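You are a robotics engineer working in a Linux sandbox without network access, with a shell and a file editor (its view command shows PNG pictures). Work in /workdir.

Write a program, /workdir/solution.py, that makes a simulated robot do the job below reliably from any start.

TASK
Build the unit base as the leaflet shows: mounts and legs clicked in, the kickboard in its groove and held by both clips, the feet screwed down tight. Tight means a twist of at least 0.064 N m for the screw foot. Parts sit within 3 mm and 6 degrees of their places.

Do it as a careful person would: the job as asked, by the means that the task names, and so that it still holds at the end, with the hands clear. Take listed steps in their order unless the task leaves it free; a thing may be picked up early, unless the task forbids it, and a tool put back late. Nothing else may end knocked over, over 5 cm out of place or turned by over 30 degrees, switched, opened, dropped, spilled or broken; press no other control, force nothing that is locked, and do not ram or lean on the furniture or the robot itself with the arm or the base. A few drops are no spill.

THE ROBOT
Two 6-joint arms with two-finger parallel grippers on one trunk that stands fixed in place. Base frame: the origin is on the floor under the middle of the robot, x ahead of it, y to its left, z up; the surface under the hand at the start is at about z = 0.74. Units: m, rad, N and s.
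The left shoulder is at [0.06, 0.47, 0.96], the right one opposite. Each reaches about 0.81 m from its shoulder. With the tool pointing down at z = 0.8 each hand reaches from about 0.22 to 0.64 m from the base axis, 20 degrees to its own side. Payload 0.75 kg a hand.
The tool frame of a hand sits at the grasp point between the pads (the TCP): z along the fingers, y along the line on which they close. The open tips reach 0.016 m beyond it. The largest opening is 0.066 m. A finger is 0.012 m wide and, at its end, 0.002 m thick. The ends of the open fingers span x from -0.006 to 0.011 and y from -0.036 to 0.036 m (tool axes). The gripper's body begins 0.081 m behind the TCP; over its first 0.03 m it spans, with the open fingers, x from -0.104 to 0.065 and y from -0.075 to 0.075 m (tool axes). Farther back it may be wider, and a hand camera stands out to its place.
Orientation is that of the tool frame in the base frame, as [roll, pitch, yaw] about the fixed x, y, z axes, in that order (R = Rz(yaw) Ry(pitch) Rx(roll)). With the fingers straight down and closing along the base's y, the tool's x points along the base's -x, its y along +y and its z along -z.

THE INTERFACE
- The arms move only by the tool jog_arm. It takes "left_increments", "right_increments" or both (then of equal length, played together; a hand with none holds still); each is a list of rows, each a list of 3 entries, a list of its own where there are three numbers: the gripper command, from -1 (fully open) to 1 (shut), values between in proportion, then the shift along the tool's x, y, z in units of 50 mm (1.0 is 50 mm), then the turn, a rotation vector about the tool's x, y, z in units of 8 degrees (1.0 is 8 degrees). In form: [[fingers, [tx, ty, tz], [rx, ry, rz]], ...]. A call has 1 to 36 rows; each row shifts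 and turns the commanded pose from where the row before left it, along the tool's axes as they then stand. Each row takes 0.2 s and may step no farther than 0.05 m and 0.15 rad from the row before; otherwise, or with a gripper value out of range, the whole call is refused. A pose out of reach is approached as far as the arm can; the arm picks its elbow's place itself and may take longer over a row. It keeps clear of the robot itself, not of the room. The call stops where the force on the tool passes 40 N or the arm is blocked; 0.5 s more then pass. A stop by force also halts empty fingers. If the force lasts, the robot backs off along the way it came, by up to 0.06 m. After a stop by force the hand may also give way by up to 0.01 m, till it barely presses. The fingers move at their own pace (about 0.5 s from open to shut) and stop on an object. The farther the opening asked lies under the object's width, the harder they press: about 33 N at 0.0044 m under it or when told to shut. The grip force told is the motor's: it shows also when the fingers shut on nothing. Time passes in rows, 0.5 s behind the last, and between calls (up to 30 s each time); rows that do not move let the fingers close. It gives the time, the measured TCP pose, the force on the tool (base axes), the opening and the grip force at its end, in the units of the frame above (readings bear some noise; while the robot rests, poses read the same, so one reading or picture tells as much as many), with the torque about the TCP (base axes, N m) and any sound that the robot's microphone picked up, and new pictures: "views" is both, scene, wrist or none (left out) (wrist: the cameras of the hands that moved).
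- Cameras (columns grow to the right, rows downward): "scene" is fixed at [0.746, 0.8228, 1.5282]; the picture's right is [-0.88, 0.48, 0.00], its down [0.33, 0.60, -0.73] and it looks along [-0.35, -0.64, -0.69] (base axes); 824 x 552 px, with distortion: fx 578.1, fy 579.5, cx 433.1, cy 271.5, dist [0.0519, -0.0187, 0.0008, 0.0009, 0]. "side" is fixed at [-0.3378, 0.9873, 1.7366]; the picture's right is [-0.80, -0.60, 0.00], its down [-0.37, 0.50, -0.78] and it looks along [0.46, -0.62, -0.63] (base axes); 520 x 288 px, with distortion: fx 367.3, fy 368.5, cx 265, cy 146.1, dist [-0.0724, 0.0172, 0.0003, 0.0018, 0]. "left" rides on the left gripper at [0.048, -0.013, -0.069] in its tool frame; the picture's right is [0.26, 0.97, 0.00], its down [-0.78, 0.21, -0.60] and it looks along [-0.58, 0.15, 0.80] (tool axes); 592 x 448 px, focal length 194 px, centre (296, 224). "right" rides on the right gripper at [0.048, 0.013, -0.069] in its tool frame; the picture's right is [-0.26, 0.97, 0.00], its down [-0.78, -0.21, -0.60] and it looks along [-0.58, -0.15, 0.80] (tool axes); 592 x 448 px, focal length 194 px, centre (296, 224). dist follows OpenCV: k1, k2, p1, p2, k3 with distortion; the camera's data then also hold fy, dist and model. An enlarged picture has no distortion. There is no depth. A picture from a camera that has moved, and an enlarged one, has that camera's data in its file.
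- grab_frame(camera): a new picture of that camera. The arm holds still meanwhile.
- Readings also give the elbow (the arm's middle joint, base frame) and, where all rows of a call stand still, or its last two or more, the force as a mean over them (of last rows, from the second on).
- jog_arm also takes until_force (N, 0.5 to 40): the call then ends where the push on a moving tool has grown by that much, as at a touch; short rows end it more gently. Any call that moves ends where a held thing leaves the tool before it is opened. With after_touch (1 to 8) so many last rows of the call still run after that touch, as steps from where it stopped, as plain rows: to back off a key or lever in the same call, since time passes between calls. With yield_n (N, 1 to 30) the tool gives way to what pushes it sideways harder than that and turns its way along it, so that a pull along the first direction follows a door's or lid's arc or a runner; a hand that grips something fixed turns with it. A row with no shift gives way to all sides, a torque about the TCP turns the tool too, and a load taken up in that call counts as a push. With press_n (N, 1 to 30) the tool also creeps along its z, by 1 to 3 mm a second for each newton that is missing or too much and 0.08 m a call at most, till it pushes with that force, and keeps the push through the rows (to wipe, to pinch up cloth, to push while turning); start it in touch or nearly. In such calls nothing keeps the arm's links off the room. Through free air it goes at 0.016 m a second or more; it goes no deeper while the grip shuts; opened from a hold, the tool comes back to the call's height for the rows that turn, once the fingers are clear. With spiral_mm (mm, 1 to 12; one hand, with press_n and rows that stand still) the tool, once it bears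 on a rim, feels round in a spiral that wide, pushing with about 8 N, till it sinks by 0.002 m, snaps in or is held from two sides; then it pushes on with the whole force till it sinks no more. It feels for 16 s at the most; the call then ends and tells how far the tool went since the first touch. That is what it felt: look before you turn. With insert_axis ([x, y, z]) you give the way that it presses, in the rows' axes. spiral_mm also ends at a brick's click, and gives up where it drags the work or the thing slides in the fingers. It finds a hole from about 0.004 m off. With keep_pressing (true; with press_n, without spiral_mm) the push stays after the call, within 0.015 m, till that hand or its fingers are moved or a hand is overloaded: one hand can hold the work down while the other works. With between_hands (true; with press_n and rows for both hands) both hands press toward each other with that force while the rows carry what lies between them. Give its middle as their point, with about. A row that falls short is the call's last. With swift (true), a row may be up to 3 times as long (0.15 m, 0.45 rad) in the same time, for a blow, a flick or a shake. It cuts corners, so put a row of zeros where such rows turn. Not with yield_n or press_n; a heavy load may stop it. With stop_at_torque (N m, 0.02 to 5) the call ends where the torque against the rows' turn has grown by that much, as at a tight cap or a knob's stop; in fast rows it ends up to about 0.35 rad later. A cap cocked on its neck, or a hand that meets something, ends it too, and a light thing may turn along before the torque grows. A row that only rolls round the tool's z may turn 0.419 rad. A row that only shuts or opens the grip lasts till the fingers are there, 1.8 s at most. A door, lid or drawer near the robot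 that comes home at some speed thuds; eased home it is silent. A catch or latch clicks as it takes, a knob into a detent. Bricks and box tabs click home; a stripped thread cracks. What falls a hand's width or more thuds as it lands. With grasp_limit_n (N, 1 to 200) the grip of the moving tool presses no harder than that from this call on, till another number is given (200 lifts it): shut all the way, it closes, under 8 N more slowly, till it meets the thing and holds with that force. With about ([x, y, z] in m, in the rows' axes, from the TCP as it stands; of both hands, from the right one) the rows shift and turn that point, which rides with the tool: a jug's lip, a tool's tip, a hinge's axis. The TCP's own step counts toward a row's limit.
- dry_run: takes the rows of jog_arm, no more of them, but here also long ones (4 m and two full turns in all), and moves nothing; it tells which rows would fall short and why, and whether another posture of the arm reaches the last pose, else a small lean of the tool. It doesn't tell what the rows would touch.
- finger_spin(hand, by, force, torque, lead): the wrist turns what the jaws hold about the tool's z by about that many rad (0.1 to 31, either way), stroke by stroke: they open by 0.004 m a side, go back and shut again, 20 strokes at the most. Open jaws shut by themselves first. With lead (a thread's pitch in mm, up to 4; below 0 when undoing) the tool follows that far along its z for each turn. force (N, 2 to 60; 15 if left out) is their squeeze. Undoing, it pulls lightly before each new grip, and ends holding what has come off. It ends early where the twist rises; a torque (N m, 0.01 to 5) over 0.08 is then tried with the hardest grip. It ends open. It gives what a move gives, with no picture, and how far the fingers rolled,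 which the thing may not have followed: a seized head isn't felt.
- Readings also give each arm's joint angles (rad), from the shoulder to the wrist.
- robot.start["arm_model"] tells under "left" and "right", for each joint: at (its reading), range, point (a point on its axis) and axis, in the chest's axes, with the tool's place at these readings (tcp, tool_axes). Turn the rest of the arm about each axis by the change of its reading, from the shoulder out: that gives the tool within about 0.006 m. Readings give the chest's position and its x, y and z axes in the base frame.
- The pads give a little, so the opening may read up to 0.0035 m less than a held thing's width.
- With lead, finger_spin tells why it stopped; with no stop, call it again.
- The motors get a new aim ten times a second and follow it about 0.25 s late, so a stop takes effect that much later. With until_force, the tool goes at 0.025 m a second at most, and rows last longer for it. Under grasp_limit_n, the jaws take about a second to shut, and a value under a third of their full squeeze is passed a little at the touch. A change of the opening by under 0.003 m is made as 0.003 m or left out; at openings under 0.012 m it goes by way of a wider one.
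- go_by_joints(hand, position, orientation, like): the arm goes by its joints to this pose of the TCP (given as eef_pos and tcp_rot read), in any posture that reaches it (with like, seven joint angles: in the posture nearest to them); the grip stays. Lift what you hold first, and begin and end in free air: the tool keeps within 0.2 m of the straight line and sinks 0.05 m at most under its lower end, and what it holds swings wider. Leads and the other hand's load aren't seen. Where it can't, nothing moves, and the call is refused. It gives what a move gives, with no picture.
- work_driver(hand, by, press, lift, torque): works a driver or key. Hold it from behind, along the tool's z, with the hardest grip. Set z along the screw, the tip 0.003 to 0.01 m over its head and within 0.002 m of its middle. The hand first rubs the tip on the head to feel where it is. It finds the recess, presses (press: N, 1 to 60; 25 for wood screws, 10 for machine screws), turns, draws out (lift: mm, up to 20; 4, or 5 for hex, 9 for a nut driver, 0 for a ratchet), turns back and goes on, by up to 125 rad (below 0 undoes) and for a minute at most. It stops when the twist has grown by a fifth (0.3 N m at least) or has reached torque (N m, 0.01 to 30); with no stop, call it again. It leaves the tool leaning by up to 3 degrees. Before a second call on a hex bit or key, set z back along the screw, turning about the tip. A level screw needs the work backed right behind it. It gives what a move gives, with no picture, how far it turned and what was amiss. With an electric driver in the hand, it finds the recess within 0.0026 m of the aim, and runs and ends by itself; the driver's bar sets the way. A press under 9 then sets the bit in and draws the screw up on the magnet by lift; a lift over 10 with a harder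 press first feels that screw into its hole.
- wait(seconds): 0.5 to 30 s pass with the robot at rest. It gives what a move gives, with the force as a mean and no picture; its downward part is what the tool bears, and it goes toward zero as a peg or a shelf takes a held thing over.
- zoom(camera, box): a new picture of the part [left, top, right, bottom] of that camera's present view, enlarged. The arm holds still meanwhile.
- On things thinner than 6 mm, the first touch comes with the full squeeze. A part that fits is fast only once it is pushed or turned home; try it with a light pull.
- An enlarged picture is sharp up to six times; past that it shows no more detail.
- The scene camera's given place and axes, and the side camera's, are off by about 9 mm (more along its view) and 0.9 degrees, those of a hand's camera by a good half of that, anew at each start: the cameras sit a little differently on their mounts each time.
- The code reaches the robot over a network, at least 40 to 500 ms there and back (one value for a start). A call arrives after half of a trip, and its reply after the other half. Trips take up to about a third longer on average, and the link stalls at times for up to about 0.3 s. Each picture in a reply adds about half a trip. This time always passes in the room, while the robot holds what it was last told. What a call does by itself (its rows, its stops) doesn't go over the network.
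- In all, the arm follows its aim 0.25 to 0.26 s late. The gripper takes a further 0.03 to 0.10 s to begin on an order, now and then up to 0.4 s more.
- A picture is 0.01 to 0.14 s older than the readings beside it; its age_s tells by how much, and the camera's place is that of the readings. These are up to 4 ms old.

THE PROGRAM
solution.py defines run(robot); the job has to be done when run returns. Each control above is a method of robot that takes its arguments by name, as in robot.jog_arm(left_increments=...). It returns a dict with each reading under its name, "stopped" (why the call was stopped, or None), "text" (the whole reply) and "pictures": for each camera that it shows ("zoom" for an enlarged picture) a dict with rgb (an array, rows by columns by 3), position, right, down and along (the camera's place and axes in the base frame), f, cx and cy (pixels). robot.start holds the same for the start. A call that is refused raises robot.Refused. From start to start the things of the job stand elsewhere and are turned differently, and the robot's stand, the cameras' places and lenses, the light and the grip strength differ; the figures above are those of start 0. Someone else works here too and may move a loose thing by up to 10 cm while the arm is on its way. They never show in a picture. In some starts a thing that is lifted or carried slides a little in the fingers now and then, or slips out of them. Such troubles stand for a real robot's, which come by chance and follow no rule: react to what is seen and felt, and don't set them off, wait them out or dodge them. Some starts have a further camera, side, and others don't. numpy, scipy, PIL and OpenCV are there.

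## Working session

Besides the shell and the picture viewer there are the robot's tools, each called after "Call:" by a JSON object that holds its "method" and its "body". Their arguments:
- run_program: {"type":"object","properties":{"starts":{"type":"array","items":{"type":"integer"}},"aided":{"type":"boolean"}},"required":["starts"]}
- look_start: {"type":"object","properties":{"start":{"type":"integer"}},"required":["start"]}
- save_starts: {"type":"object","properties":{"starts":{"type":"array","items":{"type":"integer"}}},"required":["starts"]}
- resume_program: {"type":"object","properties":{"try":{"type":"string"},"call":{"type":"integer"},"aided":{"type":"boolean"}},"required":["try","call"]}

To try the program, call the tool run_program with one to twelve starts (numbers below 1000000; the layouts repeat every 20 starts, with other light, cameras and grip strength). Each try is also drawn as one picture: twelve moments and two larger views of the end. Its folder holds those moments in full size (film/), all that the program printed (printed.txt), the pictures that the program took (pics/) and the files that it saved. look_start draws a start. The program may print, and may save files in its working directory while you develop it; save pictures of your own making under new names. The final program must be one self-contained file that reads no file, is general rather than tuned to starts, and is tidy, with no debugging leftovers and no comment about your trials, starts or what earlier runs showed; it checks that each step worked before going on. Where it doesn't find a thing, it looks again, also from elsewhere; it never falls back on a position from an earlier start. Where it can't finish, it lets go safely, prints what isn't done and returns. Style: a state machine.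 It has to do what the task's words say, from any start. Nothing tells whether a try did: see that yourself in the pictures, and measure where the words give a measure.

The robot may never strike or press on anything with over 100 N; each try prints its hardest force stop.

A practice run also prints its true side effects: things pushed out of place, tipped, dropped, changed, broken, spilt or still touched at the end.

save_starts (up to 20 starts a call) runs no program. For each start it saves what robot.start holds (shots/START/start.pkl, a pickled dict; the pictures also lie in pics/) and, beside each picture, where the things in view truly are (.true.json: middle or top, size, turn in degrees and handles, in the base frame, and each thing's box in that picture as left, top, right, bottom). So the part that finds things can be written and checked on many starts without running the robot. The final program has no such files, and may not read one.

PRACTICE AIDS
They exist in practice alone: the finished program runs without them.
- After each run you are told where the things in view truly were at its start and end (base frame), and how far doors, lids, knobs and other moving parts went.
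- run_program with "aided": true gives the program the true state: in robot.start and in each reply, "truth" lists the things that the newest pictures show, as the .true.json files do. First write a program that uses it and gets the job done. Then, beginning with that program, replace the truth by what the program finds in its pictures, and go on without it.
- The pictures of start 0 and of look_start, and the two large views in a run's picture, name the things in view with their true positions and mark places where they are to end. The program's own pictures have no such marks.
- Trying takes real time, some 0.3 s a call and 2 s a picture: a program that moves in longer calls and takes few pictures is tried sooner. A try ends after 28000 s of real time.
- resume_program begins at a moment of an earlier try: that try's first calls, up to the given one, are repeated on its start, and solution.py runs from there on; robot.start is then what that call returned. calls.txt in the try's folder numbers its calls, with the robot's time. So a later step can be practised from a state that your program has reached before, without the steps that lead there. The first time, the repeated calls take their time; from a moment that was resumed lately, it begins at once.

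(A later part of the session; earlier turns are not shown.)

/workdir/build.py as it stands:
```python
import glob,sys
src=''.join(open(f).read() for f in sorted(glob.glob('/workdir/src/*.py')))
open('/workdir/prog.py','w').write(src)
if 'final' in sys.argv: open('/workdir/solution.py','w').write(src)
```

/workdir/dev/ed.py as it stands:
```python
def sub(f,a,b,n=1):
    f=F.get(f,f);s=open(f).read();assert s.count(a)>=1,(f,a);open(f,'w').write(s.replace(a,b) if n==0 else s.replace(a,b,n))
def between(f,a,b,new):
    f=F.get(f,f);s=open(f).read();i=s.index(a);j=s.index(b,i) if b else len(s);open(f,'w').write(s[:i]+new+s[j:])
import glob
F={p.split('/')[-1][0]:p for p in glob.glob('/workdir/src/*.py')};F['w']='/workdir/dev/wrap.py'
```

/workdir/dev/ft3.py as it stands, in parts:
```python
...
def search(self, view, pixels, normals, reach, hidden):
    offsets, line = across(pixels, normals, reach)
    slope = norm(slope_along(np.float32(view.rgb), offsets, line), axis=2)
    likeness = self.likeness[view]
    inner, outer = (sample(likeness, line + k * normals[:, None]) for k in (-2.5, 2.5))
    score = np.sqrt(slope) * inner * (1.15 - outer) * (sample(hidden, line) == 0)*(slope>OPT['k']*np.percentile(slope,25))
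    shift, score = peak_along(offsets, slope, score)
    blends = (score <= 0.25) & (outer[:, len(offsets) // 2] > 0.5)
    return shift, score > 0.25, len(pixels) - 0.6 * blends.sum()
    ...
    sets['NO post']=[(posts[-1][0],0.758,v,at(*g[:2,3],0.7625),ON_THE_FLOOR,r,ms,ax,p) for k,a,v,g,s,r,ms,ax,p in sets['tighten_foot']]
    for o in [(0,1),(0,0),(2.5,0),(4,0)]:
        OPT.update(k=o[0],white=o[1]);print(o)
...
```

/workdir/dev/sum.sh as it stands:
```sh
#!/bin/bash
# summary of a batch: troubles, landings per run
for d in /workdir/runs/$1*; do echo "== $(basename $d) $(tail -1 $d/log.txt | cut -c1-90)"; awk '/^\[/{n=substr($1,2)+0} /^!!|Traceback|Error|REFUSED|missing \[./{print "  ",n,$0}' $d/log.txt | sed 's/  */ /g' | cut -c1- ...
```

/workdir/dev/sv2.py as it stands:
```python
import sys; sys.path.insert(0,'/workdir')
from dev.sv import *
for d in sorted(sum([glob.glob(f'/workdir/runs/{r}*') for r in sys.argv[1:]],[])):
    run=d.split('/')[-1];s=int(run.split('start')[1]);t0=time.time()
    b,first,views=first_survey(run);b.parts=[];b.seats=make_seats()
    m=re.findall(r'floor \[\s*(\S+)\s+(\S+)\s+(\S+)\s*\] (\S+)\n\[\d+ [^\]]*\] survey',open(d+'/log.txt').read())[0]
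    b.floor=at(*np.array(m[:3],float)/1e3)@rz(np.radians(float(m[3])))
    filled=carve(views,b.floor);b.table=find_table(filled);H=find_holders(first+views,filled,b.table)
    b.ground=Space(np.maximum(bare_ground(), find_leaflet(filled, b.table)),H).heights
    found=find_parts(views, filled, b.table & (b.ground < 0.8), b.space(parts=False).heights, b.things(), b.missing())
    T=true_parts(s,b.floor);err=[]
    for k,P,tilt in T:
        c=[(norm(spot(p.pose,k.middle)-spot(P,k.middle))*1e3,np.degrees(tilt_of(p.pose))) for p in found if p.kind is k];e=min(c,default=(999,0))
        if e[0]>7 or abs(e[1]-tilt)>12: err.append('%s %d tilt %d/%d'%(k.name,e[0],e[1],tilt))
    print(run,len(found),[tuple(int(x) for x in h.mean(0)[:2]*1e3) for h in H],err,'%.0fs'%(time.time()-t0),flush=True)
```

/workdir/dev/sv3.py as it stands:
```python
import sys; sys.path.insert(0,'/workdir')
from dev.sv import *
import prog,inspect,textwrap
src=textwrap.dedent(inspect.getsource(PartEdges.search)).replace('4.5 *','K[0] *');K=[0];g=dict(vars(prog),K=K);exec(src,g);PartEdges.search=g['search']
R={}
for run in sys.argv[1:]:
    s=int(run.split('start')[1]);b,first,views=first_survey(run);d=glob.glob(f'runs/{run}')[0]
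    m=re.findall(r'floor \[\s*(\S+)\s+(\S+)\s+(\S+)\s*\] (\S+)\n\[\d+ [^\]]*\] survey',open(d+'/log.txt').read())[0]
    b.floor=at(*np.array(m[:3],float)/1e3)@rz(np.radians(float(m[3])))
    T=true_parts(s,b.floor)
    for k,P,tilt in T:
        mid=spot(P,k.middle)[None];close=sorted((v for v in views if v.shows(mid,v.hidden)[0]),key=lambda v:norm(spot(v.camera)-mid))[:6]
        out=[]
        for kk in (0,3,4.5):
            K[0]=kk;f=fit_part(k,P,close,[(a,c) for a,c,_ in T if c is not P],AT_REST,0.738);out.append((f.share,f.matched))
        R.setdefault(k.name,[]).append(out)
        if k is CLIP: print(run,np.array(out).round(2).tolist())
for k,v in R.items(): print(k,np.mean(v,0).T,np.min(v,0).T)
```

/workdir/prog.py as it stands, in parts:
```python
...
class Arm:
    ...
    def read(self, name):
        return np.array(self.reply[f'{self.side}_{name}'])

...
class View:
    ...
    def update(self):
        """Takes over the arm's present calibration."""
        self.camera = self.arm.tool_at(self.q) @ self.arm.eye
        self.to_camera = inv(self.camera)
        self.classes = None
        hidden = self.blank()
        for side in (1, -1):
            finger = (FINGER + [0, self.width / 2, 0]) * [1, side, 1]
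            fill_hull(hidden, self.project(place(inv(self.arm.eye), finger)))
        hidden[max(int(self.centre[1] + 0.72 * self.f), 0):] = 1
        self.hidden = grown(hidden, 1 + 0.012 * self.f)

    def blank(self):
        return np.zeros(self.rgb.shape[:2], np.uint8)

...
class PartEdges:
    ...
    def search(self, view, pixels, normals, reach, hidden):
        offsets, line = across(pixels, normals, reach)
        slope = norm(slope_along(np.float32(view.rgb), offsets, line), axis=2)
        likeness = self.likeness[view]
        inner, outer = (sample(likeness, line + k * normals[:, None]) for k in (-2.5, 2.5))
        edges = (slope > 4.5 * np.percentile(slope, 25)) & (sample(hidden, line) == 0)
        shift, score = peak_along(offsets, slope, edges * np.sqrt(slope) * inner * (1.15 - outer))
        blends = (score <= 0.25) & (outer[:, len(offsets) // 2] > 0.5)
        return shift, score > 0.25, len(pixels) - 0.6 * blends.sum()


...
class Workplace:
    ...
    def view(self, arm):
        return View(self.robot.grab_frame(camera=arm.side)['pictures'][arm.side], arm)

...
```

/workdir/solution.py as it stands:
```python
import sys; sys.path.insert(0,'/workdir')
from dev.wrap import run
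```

```bash
cd /workdir && export OMP_NUM_THREADS=1; cat > dev/e4.py <<'EOF'
from ed import *
sub('e',"(slope > 4.5 * np.percentile(slope, 25))","(slope > 2.5 * view.grain)")
sub('e',"""        self.classes = None
        hidden = self.blank()
""","""        self.classes = None
        rows = cv2.GaussianBlur(np.float32(self.rgb[:len(self.rgb) // 2:8]), (7, 1), 0.8)
        self.grain = np.median(norm(np.gradient(rows, axis=1), axis=2))
        hidden = self.blank()
""")
EOF
cd dev && python3 e4.py && cd .. && python3 build.py && sed -i "s/replace('4.5 \*','K\[0\] \*')/replace('2.5 *','K[0] *')/; s/for kk in (0,3,4.5)/for kk in (0,2,2.5,3,3.5)/" dev/sv3.py && python3 - <<'EOF'
s=open('/workdir/dev/ft3.py').read()
s=s.replace("OPT['k']*np.percentile(slope,25)","OPT['k']*view.grain").replace("[(0,1),(0,0),(2.5,0),(4,0)]","[(2,0),(2.5,0),(3.5,0)]")
open('/workdir/dev/ft3.py','w').write(s)
EOF
(python3 dev/sv3.py 036_start140 036_start155 036_start148 035_start134 035_start138 034_start121 > /tmp/s2.txt &) ; python3 dev/ft3.py; cat /tmp/s2.txt
```

```text
(2, 0)
   check_foot 68 0.931 [0.57 0.58 0.59 0.63] tart129/f1485_ tart121/f1166_
   examine_foot 18 0.952 [0.85 0.93 0.93 0.94] tart132/f1650_ tart157/f1299_
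   tighten_foot 28 0.891 [0.79 0.79 0.81 0.82] tart121/f1347_ tart131/f1678_
   check_leg 14 0.992 [0.96 0.97 0.99 0.99] tart133/f0771_ tart140/f0739_
   check_mount 14 0.956 [0.93 0.94 0.94 0.95] tart133/f0430_ tart129/f0398_
   examine_leg 17 0.916 [0.84 0.85 0.87 0.88] tart138/f0609_ tart131/f0561_
   check_kickboard 14 0.970 [0.93 0.94 0.96 0.96] tart143/f1005_ tart148/f1726_
   check_clip 12 0.997 [0.97 1.   1.   1.  ] tart145/f0996_ tart121/f0909_
   post 52 0.953 [0.43 0.68 0.74 0.8 ] tart144/f1314_ tart157/f1318_
   NO foot 52 0.414 [0.93 0.92 0.61 0.57] tart144/f1314_ tart144/f1475_
   NO clip 36 0.451 [0.75 0.69 0.55 0.55] tart145/f0978_ tart138/f0962_
   NO leg 18 0.417 [0.57 0.54 0.51 0.49] tart144/f0207_ tart121/f0202_
   NO post 28 0.523 [0.66 0.6  0.59 0.58] tart157/f1254_ tart139/f1220_
(2.5, 0)
   check_foot 68 0.931 [0.58 0.58 0.59 0.61] tart140/f1451_ tart121/f1166_
   examine_foot 18 0.953 [0.85 0.92 0.93 0.94] tart132/f1650_ tart148/f1581_
   tighten_foot 28 0.891 [0.79 0.79 0.81 0.82] tart121/f1347_ tart131/f1678_
   check_leg 14 0.992 [0.96 0.97 0.99 0.99] tart133/f0771_ tart140/f0739_
   check_mount 14 0.956 [0.93 0.94 0.94 0.95] tart133/f0430_ tart129/f0398_
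   examine_leg 17 0.921 [0.84 0.87 0.89 0.89] tart131/f0561_ tart130/f0529_
   check_kickboard 14 0.970 [0.93 0.94 0.96 0.96] tart143/f1005_ tart148/f1726_
   check_clip 12 0.997 [0.97 1.   1.   1.  ] tart145/f0996_ tart121/f0909_
   post 52 0.953 [0.41 0.69 0.74 0.79] tart144/f1314_ tart157/f1318_
   NO foot 52 0.350 [0.93 0.92 0.57 0.52] tart144/f1314_ tart144/f1475_
   NO clip 36 0.428 [0.77 0.69 0.64 0.55] tart145/f0978_ tart138/f0962_
   NO leg 18 0.349 [0.51 0.46 0.45 0.44] tart121/f0202_ tart143/f0203_
   NO post 28 0.446 [0.53 0.52 0.52 0.51] tart140/f1188_ tart143/f1305_
(3.5, 0)
   check_foot 68 0.931 [0.59 0.6  0.61 0.61] tart121/f1166_ tart131/f1371_
   examine_foot 18 0.951 [0.85 0.92 0.93 0.93] tart132/f1650_ tart148/f1581_
   tighten_foot 28 0.892 [0.79 0.81 0.81 0.82] tart121/f1347_ tart139/f1220_
   check_leg 14 0.992 [0.96 0.97 0.99 0.99] tart133/f0771_ tart140/f0739_
   check_mount 14 0.956 [0.93 0.93 0.94 0.95] tart129/f0398_ tart133/f0430_
   examine_leg 17 0.922 [0.86 0.88 0.89 0.9 ] tart131/f0561_ tart138/f0609_
   check_kickboard 14 0.968 [0.93 0.94 0.96 0.96] tart143/f1005_ tart148/f1726_
   check_clip 12 0.997 [0.97 1.   1.   1.  ] tart145/f0996_ tart121/f0909_
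   post 52 0.948 [0.26 0.68 0.75 0.78] tart144/f1314_ tart157/f1318_
   NO foot 52 0.277 [0.93 0.92 0.49 0.45] tart144/f1314_ tart144/f1475_
   NO clip 36 0.399 [0.71 0.67 0.65 0.54] tart145/f0978_ tart139/f1419_
   NO leg 18 0.256 [0.46 0.38 0.37 0.36] tart121/f0202_ tart133/f0212_
   NO post 28 0.343 [0.42 0.4  0.4  0.4 ] tart145/f1234_ tart126/f1227_
036_start140 [[0.85, 351.0], [0.85, 351.0], [0.85, 351.0], [0.85, 351.0], [0.85, 351.0]]
036_start140 [[0.88, 361.0], [0.88, 361.0], [0.88, 361.0], [0.88, 361.0], [0.88, 361.0]]
036_start155 [[0.87, 367.0], [0.88, 369.0], [0.88, 369.0], [0.88, 369.0], [0.88, 369.0]]
036_start155 [[0.89, 331.0], [0.89, 331.0], [0.89, 331.0], [0.89, 331.0], [0.89, 331.0]]
036_start148 [[0.88, 202.0], [0.88, 202.0], [0.88, 202.0], [0.88, 202.0], [0.88, 202.0]]
036_start148 [[0.9, 319.0], [0.9, 319.0], [0.9, 319.0], [0.9, 319.0], [0.9, 319.0]]
035_start134 [[0.84, 366.0], [0.84, 366.0], [0.84, 366.0], [0.84, 366.0], [0.84, 366.0]]
035_start134 [[0.87, 390.0], [0.87, 390.0], [0.87, 390.0], [0.87, 390.0], [0.87, 386.0]]
035_start138 [[0.92, 334.0], [0.92, 334.0], [0.92, 334.0], [0.92, 334.0], [0.92, 334.0]]
035_start138 [[0.89, 338.0], [0.89, 338.0], [0.89, 338.0], [0.89, 338.0], [0.88, 338.0]]
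034_start121 [[0.9, 373.0], [0.9, 373.0], [0.9, 373.0], [0.9, 373.0], [0.9, 373.0]]
034_start121 [[0.85, 388.0], [0.85, 388.0], [0.85, 388.0], [0.85, 388.0], [0.85, 388.0]]
kickboard [[  0.86   0.86   0.86   0.85   0.85]
 [415.   415.5  415.   413.   409.17]] [[  0.79   0.79   0.79   0.78   0.78]
 [356.   357.   357.   355.   354.  ]]
clip [[  0.88   0.88   0.88   0.88   0.88]
 [343.33 343.5  343.5  343.5  343.17]] [[  0.84   0.84   0.84   0.84   0.84]
 [202.   202.   202.   202.   202.  ]]
mount [[  0.88   0.87   0.87   0.87   0.87]
 [258.54 258.42 258.42 258.38 258.38]] [[  0.73   0.73   0.73   0.73   0.73]
 [124.   124.   124.   124.   124.  ]]
leg [[  0.88   0.88   0.88   0.88   0.88]
 [439.46 439.79 439.88 439.83 440.04]] [[  0.76   0.78   0.76   0.78   0.78]
 [275.   276.   272.   274.   276.  ]]
foot [[  0.82   0.82   0.82   0.82   0.82]
 [250.96 251.08 250.83 250.38 251.12]] [[  0.73   0.73   0.73   0.73   0.73]
 [135.   135.   135.   132.   139.  ]]
```

```bash
cd /workdir && export OMP_NUM_THREADS=1; sed -i 's/slope > 2.5 \* view.grain/slope > 3.5 * view.grain/' src/e_view.py && python3 build.py; (timeout 550 python3 dev/plan.py 0 111 113 110 > /tmp/p1.txt 2>&1 &); timeout 550 python3 dev/plan.py 101 102 106 109 112 2>&1 | cut -c1-420; sleep 20; cut -c1-420 /tmp/p1.txt
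```

```text
101 24s Ml0/0 Ml0/0 Ml0/0 Ml30/30 Lr0/0 Lr10/10 Lr20s20/0>90t Lr30/60>0 Ll0/0 Lr20/20>90t Lr30/60>0 Ll0/0 SHIFT(-40,-35) Kl0/0 Cl0/0 Cl10/10 Fr0/0r547 Fr0/0r456 Fr20/20r409 Fr40/40r516
102 28s Ml0/0 SHIFT(-30,15) Ml0/0>0t Mr0/0 Ml0/0>0t Mr20/20 Ml40/40 Lr0/0 SHIFT(-65,0) Lr0/0 Lr31/60>0 Ll0/0 Lr0/0>90t Lr30/60>0 Ll10/10 SHIFT(-65,-5) Kl0/0 Cl0/0 Cl20/20>0 Cr10/10 Fr0/0r396 Fr0/0r509 Fr10/10r469 Fr30/30r554
106 35s Ml0/0 Ml0/0 Ml10/10 Ml0/0>0 Mr10/10 Lr20s20/0>90 Lr40/50>0t Lr0/0 Lr10/10 Lr31/60>0 Ll0/0 Lr10/0>90t Lr30/60>0 Ll0/0 SHIFT(-30,-10) Kl0/0 Cl0/0 Cl20/20 Fr0/0r446 Fr0/0r545 Fr20/20r436 Fr0/0>0 Fl0/0r542
109 28s Ml0/0 SHIFT(-50,0) SHIFT(-50,0) Ml0/0 Ml0/0 Ml30/30 Lr20/20 Lr30/60>0 Ll0/0 Lr0/0>90t Lr30/60>0 Ll0/0 Lr31/60>0t Lr10/10 SHIFT(-30,-45) Kl0/0 Cl0/0 Cl0/0>0t Cl20/20 Fr0/0r444 Fr0/0r545 Fr20/20r420 Fr40/40r518
112 39s Ml0/0 SHIFT(-40,15) Ml0/0 Ml0/0 Ml30/30 Lr32/60>0 Ll0/0 Lr40/50>0t Lr10/10 Lr0/0>90t Ll40/50>0 Ll0/0 Lr18/15>90t Ll40/50>0 Ll10/10 SHIFT(-15,-62) SHIFT(-15,-65) Kl0/0 Cl0/0 Cl20/20 Fr0/0r443 Fr0/0r545 Fr20/20r423 Fr19s15/40r520
0 32s Ml0/0 SHIFT(-25,20) Ml0/0 Ml0/0 Ml10/10 Lr0/0 Lr15/15>90t Lr30/60>0 Ll0/0 Lr0/0>90t Lr30/60>0 Ll0/0 Lr20s19/0>90t Lr30/60>0 Ll10/10 SHIFT(-7,-52) SHIFT(-5,-55) Kl0/0 Cl0/0 Cl20/20 Fr0/0r447 Fr0/0r544 Fr20/20r419 Fr0/0>0 Fl0/0r522
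111 60s Ml0/0 SHIFT(-45,10) SHIFT(-45,10) Ml0/0 Ml10/10 Ml40/40 Lr31/60>0t Lr0/0 Lr30/60>0 Ll0/0 Lr20/20>90t Ll40/50>0 Ll0/0 ROOM ROOMn Fr30/30>0t Lr43s42/10>90tN Ll40/50>0 Ll10/10 SHIFT(-10,-35) SHIFT(-10,-35) SHIFT(0,-40) Kl0/0 Cl0/0 Cl20/20 Fr0/0r444 Fr0/0r546 Fr30/30r419 Fr40/40r515
113 26s Ml0/0 SHIFT(-20,10) Ml10/10 Ml10/10 Ml0/0>0 Mr10/10 Lr0/0 Lr10/10 Lr30/60>0 Ll0/0 Lr10/0>90t Lr30/60>0 Ll10/10 SHIFT(-60,-5) Kl0/0 Cl0/0 Cl0/0 Fr0/0r447 Fr10/10r552 Fr20/20r425 Fr0/0>0 Fl0/0r556
110 30s Ml0/0 SHIFT(-40,20) SHIFT(-40,20) Ml0/0 Ml0/0 Ml20/20 Lr10/10 Lr40/50>0 Ll0/0 Lr40/50>0 Ll0/0 Lr40/40>90t Lr30/60>0 Ll10/10 SHIFT(-45,5) Kl0/0 Cl0/0 Cl0/0 Fr10/10r458 Fr20/20r564 Fr0/0>0t Fl20/20r457 Fr0/0>0t Fl20/20r316
```

Call:
{"method": "run_program", "body": {"starts": [175,164,147,156,151,149]}}

```text
start 175: the program ran to its end; ended at 2379 s after 1464 calls; force stops 0; side effects: none; picture: runs/037_start175/film.png
truly, at the start (base frame, m): unit floor middle [0.412, 0.004, 0.749], turned -94.0 degrees; kickboard middle [0.46, 0.213, 0.789], turned -179.0 degrees; kickboard clip middle [0.294, 0.397, 0.748], turned -164.0 degrees; kickboard clip middle [0.322, 0.289, 0.748], turned -24.0 degrees; leg mount middle [0.424, 0.408, 0.757], turned 78.0 degrees; unit leg middle [0.289, -0.205, 0.782], turned -90.0 degrees; screw foot middle [0.377, -0.285, 0.758], turned 75.0 degrees; leg mount middle [0.559, 0.328, 0.764], turned -99.0 degrees; unit leg middle [0.373, -0.201, 0.782], turned -97.0 degrees; screw foot middle [0.273, -0.306, 0.758], turned -94.0 degrees; leg mount middle [0.658, 0.399, 0.764], turned -99.0 degrees; unit leg middle [0.452, -0.226, 0.782], turned -97.0 degrees; screw foot middle [0.642, -0.245, 0.758], turned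 68.0 degrees; leg mount middle [0.644, 0.314, 0.764], turned -99.0 degrees; unit leg middle [0.535, -0.215, 0.758], turned 15.0 degrees; screw foot middle [0.604, -0.348, 0.758], turned -81.0 degrees
truly, at the end (base frame, m): unit floor middle [0.359, 0.007, 0.749], turned -93.0 degrees; kickboard middle [0.252, 0.013, 0.797], turned -93.0 degrees; kickboard clip middle [0.28, -0.089, 0.822], turned -94.0 degrees; kickboard clip middle [0.289, 0.111, 0.822], turned -92.0 degrees; leg mount middle [0.445, -0.096, 0.765], turned 25.0 degrees; unit leg middle [0.296, 0.11, 0.805], turned -124.0 degrees; screw foot middle [0.445, -0.096, 0.845], turned 88.0 degrees; leg mount middle [0.296, 0.11, 0.765], turned -109.0 degrees; unit leg middle [0.287, -0.089, 0.805], turned -82.0 degrees; screw foot middle [0.454, 0.103, 0.845], turned 1.0 degrees; leg mount middle [0.454, 0.103, 0.765], turned -99.0 degrees; unit leg middle [0.445, -0.096, 0.805], turned -87.0 degrees; screw foot middle [0.296, 0.11, 0.845], turned 114.0 degrees; leg mount middle [0.287, -0.089, 0.765], turned -142.0 degrees; unit leg middle [0.454, 0.103, 0.805], turned -147.0 degrees; screw foot middle [0.287, -0.089, 0.845], turned -44.0 degrees
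done 15/15 troubles 0 calls 1464 t 2379 real 2071 cpu 138

start 164: the program ran to its end; ended at 3008 s after 1556 calls; force stops 0; side effects: none; picture: runs/037_start164/film.png
truly, at the start (base frame, m): unit floor middle [0.385, -0.044, 0.749], turned -92.0 degrees; kickboard middle [0.385, 0.16, 0.789], turned 174.0 degrees; kickboard clip middle [0.264, 0.437, 0.748], turned -19.0 degrees; kickboard clip middle [0.276, 0.273, 0.748], turned 44.0 degrees; leg mount middle [0.395, 0.384, 0.764], turned -97.0 degrees; unit leg middle [0.285, -0.305, 0.758], turned 174.0 degrees; screw foot middle [0.447, -0.563, 0.758], turned 34.0 degrees; leg mount middle [0.384, 0.298, 0.764], turned -97.0 degrees; unit leg middle [0.317, -0.236, 0.758], turned -176.0 degrees; screw foot middle [0.61, -0.351, 0.758], turned 25.0 degrees; leg mount middle [0.71, 0.283, 0.757], turned -101.0 degrees; unit leg middle [0.426, -0.258, 0.758], turned -35.0 degrees; screw foot middle [0.268, -0.426, 0.758], turned 28.0 degrees; leg mount middle [0.469, 0.287, 0.764], turned -97.0 degrees; unit leg middle [0.561, -0.271, 0.758], turned 174.0 degrees; screw foot middle [0.697, -0.344, 0.758], turned 35.0 degrees
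truly, at the end (base frame, m): unit floor middle [0.346, -0.03, 0.749], turned -94.0 degrees; kickboard middle [0.238, -0.023, 0.797], turned -94.0 degrees; kickboard clip middle [0.264, -0.125, 0.822], turned -93.0 degrees; kickboard clip middle [0.278, 0.075, 0.822], turned -93.0 degrees; leg mount middle [0.429, -0.135, 0.765], turned 136.0 degrees; unit leg middle [0.272, -0.125, 0.805], turned 109.0 degrees; screw foot middle [0.272, -0.125, 0.845], turned 95.0 degrees; leg mount middle [0.442, 0.064, 0.765], turned -109.0 degrees; unit leg middle [0.429, -0.135, 0.805], turned 113.0 degrees; screw foot middle [0.429, -0.135, 0.845], turned 99.0 degrees; leg mount middle [0.272, -0.125, 0.765], turned -163.0 degrees; unit leg middle [0.284, 0.075, 0.805], turned 134.0 degrees; screw foot middle [0.284, 0.075, 0.845], turned -153.0 degrees; leg mount middle [0.284, 0.075, 0.765], turned -108.0 degrees; unit leg middle [0.442, 0.064, 0.805], turned -32.0 degrees; screw foot middle [0.442, 0.064, 0.845], turned 10.0 degrees
done 15/15 troubles 0 calls 1556 t 3008 real 2581 cpu 149

start 147: the program ran to its end; ended at 3292 s after 1694 calls; force stops 0; side effects: none; picture: runs/037_start147/film.png
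truly, at the start (base frame, m): unit floor middle [0.435, 0.013, 0.749], turned -91.0 degrees; kickboard middle [0.417, 0.217, 0.789], turned 175.0 degrees; kickboard clip middle [0.285, 0.494, 0.748], turned 102.0 degrees; kickboard clip middle [0.339, 0.403, 0.748], turned -36.0 degrees; leg mount middle [0.468, 0.422, 0.764], turned -94.0 degrees; unit leg middle [0.292, -0.263, 0.758], turned 84.0 degrees; screw foot middle [0.317, -0.387, 0.758], turned 64.0 degrees; leg mount middle [0.462, 0.336, 0.764], turned -94.0 degrees; unit leg middle [0.358, -0.233, 0.758], turned 79.0 degrees; screw foot middle [0.426, -0.508, 0.758], turned 158.0 degrees; leg mount middle [0.672, 0.268, 0.757], turned 54.0 degrees; unit leg middle [0.43, -0.2, 0.782], turned -75.0 degrees; screw foot middle [0.631, -0.358, 0.758], turned -122.0 degrees; leg mount middle [0.548, 0.33, 0.764], turned -94.0 degrees; unit leg middle [0.624, -0.166, 0.758], turned -132.0 degrees; screw foot middle [0.509, -0.186, 0.758], turned 103.0 degrees
truly, at the end (base frame, m): unit floor middle [0.345, 0.002, 0.749], turned -94.0 degrees; kickboard middle [0.238, 0.009, 0.797], turned -94.0 degrees; kickboard clip middle [0.264, -0.093, 0.822], turned -93.0 degrees; kickboard clip middle [0.278, 0.107, 0.822], turned -94.0 degrees; leg mount middle [0.271, -0.093, 0.765], turned -100.0 degrees; unit leg middle [0.285, 0.106, 0.805], turned 161.0 degrees; screw foot middle [0.271, -0.093, 0.845], turned 91.0 degrees; leg mount middle [0.442, 0.095, 0.765], turned -100.0 degrees; unit leg middle [0.442, 0.095, 0.805], turned -166.0 degrees; screw foot middle [0.428, -0.104, 0.845], turned -163.0 degrees; leg mount middle [0.428, -0.104, 0.765], turned 19.0 degrees; unit leg middle [0.271, -0.093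, 0.805], turned -54.0 degrees; screw foot middle [0.285, 0.106, 0.845], turned -85.0 degrees; leg mount middle [0.285, 0.106, 0.765], turned -131.0 degrees; unit leg middle [0.428, -0.104, 0.805], turned 141.0 degrees; screw foot middle [0.442, 0.095, 0.845], turned 57.0 degrees
done 15/15 troubles 2 calls 1694 t 3291 real 2726 cpu 164

start 156: the program ran to its end; ended at 2418 s after 1437 calls; force stops 0; side effects: none; picture: runs/037_start156/film.png
truly, at the start (base frame, m): unit floor middle [0.433, 0.024, 0.749], turned -90.0 degrees; kickboard middle [0.477, 0.23, 0.789], turned -179.0 degrees; kickboard clip middle [0.372, 0.455, 0.748], turned -93.0 degrees; kickboard clip middle [0.371, 0.35, 0.748], turned -167.0 degrees; leg mount middle [0.454, 0.41, 0.764], turned -89.0 degrees; unit leg middle [0.335, -0.322, 0.758], turned 64.0 degrees; screw foot middle [0.647, -0.139, 0.758], turned -94.0 degrees; leg mount middle [0.456, 0.324, 0.764], turned -89.0 degrees; unit leg middle [0.361, -0.208, 0.782], turned -86.0 degrees; screw foot middle [0.267, -0.413, 0.758], turned -96.0 degrees; leg mount middle [0.516, 0.519, 0.757], turned 86.0 degrees; unit leg middle [0.419, -0.236, 0.782], turned -62.0 degrees; screw foot middle [0.696, -0.231, 0.758], turned -106.0 degrees; leg mount middle [0.729, 0.334, 0.757], turned -160.0 degrees; unit leg middle [0.526, -0.187, 0.758], turned 31.0 degrees; screw foot middle [0.615, -0.311, 0.758], turned -171.0 degrees
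truly, at the end (base frame, m): unit floor middle [0.378, 0.001, 0.749], turned -91.0 degrees; kickboard middle [0.27, 0.005, 0.797], turned -91.0 degrees; kickboard clip middle [0.3, -0.097, 0.822], turned -93.0 degrees; kickboard clip middle [0.305, 0.104, 0.822], turned -93.0 degrees; leg mount middle [0.47, 0.099, 0.765], turned -127.0 degrees; unit leg middle [0.312, 0.103, 0.805], turned -95.0 degrees; screw foot middle [0.312, 0.103, 0.845], turned -61.0 degrees; leg mount middle [0.312, 0.103, 0.765], turned -114.0 degrees; unit leg middle [0.307, -0.097, 0.805], turned -69.0 degrees; screw foot middle [0.307, -0.097, 0.845], turned -130.0 degrees; leg mount middle [0.307, -0.097, 0.765], turned 61.0 degrees; unit leg middle [0.465, -0.101, 0.805], turned -54.0 degrees; screw foot middle [0.47, 0.099, 0.845], turned -62.0 degrees; leg mount middle [0.465, -0.101, 0.765], turned -173.0 degrees; unit leg middle [0.47, 0.099, 0.805], turned -67.0 degrees; screw foot middle [0.465, -0.101, 0.845], turned -149.0 degrees
done 15/15 troubles 0 calls 1437 t 2418 real 2114 cpu 151

start 151: the program ran to its end; ended at 3046 s after 1741 calls; force stops 0; side effects: none; picture: runs/037_start151/film.png
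truly, at the start (base frame, m): unit floor middle [0.458, 0.11, 0.749], turned -87.0 degrees; kickboard middle [0.504, 0.325, 0.789], turned -179.0 degrees; kickboard clip middle [0.419, 0.496, 0.748], turned 66.0 degrees; kickboard clip middle [0.322, 0.428, 0.748], turned -154.0 degrees; leg mount middle [0.568, 0.501, 0.764], turned -93.0 degrees; unit leg middle [0.382, -0.143, 0.758], turned 5.0 degrees; screw foot middle [0.401, -0.347, 0.758], turned 51.0 degrees; leg mount middle [0.563, 0.415, 0.764], turned -93.0 degrees; unit leg middle [0.48, -0.108, 0.758], turned 75.0 degrees; screw foot middle [0.64, -0.11, 0.758], turned -73.0 degrees; leg mount middle [0.743, 0.544, 0.757], turned 81.0 degrees; unit leg middle [0.551, -0.104, 0.758], turned -118.0 degrees; screw foot middle [0.505, -0.385, 0.758], turned 1.0 degrees; leg mount middle [0.649, 0.411, 0.764], turned -93.0 degrees; unit leg middle [0.75, -0.213, 0.758], turned -83.0 degrees; screw foot middle [0.675, -0.247, 0.758], turned -92.0 degrees
truly, at the end (base frame, m): unit floor middle [0.338, 0.069, 0.749], turned -88.0 degrees; kickboard middle [0.23, 0.066, 0.797], turned -88.0 degrees; kickboard clip middle [0.266, -0.033, 0.822], turned -90.0 degrees; kickboard clip middle [0.26, 0.167, 0.822], turned -91.0 degrees; leg mount middle [0.424, 0.172, 0.765], turned -131.0 degrees; unit leg middle [0.266, 0.167, 0.805], turned -73.0 degrees; screw foot middle [0.424, 0.172, 0.845], turned -35.0 degrees; leg mount middle [0.266, 0.167, 0.765], turned -138.0 degrees; unit leg middle [0.273, -0.033, 0.805], turned 29.0 degrees; screw foot middle [0.266, 0.167, 0.845], turned -33.0 degrees; leg mount middle [0.431, -0.028, 0.765], turned -34.0 degrees; unit leg middle [0.424, 0.172, 0.805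], turned -58.0 degrees; screw foot middle [0.273, -0.033, 0.845], turned 58.0 degrees; leg mount middle [0.273, -0.033, 0.765], turned -132.0 degrees; unit leg middle [0.431, -0.028, 0.805], turned -42.0 degrees; screw foot middle [0.431, -0.028, 0.845], turned -84.0 degrees
done 15/15 troubles 1 calls 1741 t 3046 real 2561 cpu 188

start 149: the program ran to its end; ended at 2862 s after 1657 calls; force stops 0; side effects: none; picture: runs/037_start149/film.png
truly, at the start (base frame, m): unit floor middle [0.481, 0.057, 0.749], turned -89.0 degrees; kickboard middle [0.526, 0.276, 0.789], turned -172.0 degrees; kickboard clip middle [0.324, 0.511, 0.748], turned -80.0 degrees; kickboard clip middle [0.368, 0.376, 0.748], turned -100.0 degrees; leg mount middle [0.488, 0.575, 0.757], turned 84.0 degrees; unit leg middle [0.349, -0.159, 0.758], turned 67.0 degrees; screw foot middle [0.347, -0.252, 0.758], turned 43.0 degrees; leg mount middle [0.507, 0.367, 0.764], turned -90.0 degrees; unit leg middle [0.477, -0.155, 0.758], turned 1.0 degrees; screw foot middle [0.69, -0.381, 0.758], turned -95.0 degrees; leg mount middle [0.708, 0.451, 0.757], turned 155.0 degrees; unit leg middle [0.534, -0.141, 0.758], turned 50.0 degrees; screw foot middle [0.511, -0.45, 0.758], turned 162.0 degrees; leg mount middle [0.593, 0.367, 0.764], turned -90.0 degrees; unit leg middle [0.632, -0.169, 0.782], turned -57.0 degrees; screw foot middle [0.647, -0.25, 0.758], turned -159.0 degrees
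truly, at the end (base frame, m): unit floor middle [0.344, -0.006, 0.749], turned -84.0 degrees; kickboard middle [0.237, -0.017, 0.797], turned -84.0 degrees; kickboard clip middle [0.28, -0.113, 0.822], turned -84.0 degrees; kickboard clip middle [0.259, 0.086, 0.822], turned -85.0 degrees; leg mount middle [0.423, 0.103, 0.765], turned 48.0 degrees; unit leg middle [0.266, 0.086, 0.805], turned -149.0 degrees; screw foot middle [0.287, -0.112, 0.845], turned 58.0 degrees; leg mount middle [0.287, -0.112, 0.765], turned -141.0 degrees; unit leg middle [0.287, -0.112, 0.805], turned 2.0 degrees; screw foot middle [0.423, 0.103, 0.845], turned -68.0 degrees; leg mount middle [0.444, -0.096, 0.765], turned 117.0 degrees; unit leg middle [0.423, 0.103, 0.805], turned -36.0 degrees; screw foot middle [0.444, -0.096, 0.845], turned -161.0 degrees; leg mount middle [0.266, 0.086, 0.765], turned -79.0 degrees; unit leg middle [0.444, -0.096, 0.805], turned -39.0 degrees; screw foot middle [0.266, 0.086, 0.845], turned -96.0 degrees
done 15/15 troubles 0 calls 1657 t 2862 real 2462 cpu 155
```

```bash
cd /workdir && ls && bash dev/sum.sh 037 2>&1 | tail -80
```

```text
__pycache__
build.py
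dev
ex.py
ex2.py
kin.py
lay.py
mont.py
old
pics
plot.py
prog.py
runs
shots
sil.py
solution.py
src
st
start0
tst.py
v
vis.py
== 037_start147 done 15/15 troubles 2 calls 1694 t 3291 real 2726 cpu 164
 98 missing []
 825 !! check: the floor board is not where it was
 863 !! check: the kickboard is not in its seat
 898 missing []
== 037_start149 done 15/15 troubles 0 calls 1657 t 2862 real 2462 cpu 155
 98 missing []
== 037_start151 done 15/15 troubles 1 calls 1741 t 3046 real 2561 cpu 188
 98 missing []
 399 !! examine: the leg is not where it was
 418 missing []
== 037_start156 done 15/15 troubles 0 calls 1437 t 2418 real 2114 cpu 151
 98 missing []
== 037_start164 done 15/15 troubles 0 calls 1556 t 3008 real 2581 cpu 149
 98 missing []
== 037_start175 done 15/15 troubles 0 calls 1464 t 2379 real 2071 cpu 138
 98 missing []
```

```bash
cd /workdir && cat build.py && wc -l src/*.py
```

```text
import glob,sys
src=''.join(open(f).read() for f in sorted(glob.glob('/workdir/src/*.py')))
open('/workdir/prog.py','w').write(src)
if 'final' in sys.argv: open('/workdir/solution.py','w').write(src)
   104 src/a_head.py
   118 src/b_parts.py
   271 src/c_arm.py
   122 src/d_space.py
   378 src/e_view.py
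   205 src/f_find.py
   289 src/g_plan.py
   201 src/h_robot.py
   620 src/k_builder.py
  2308 total
```

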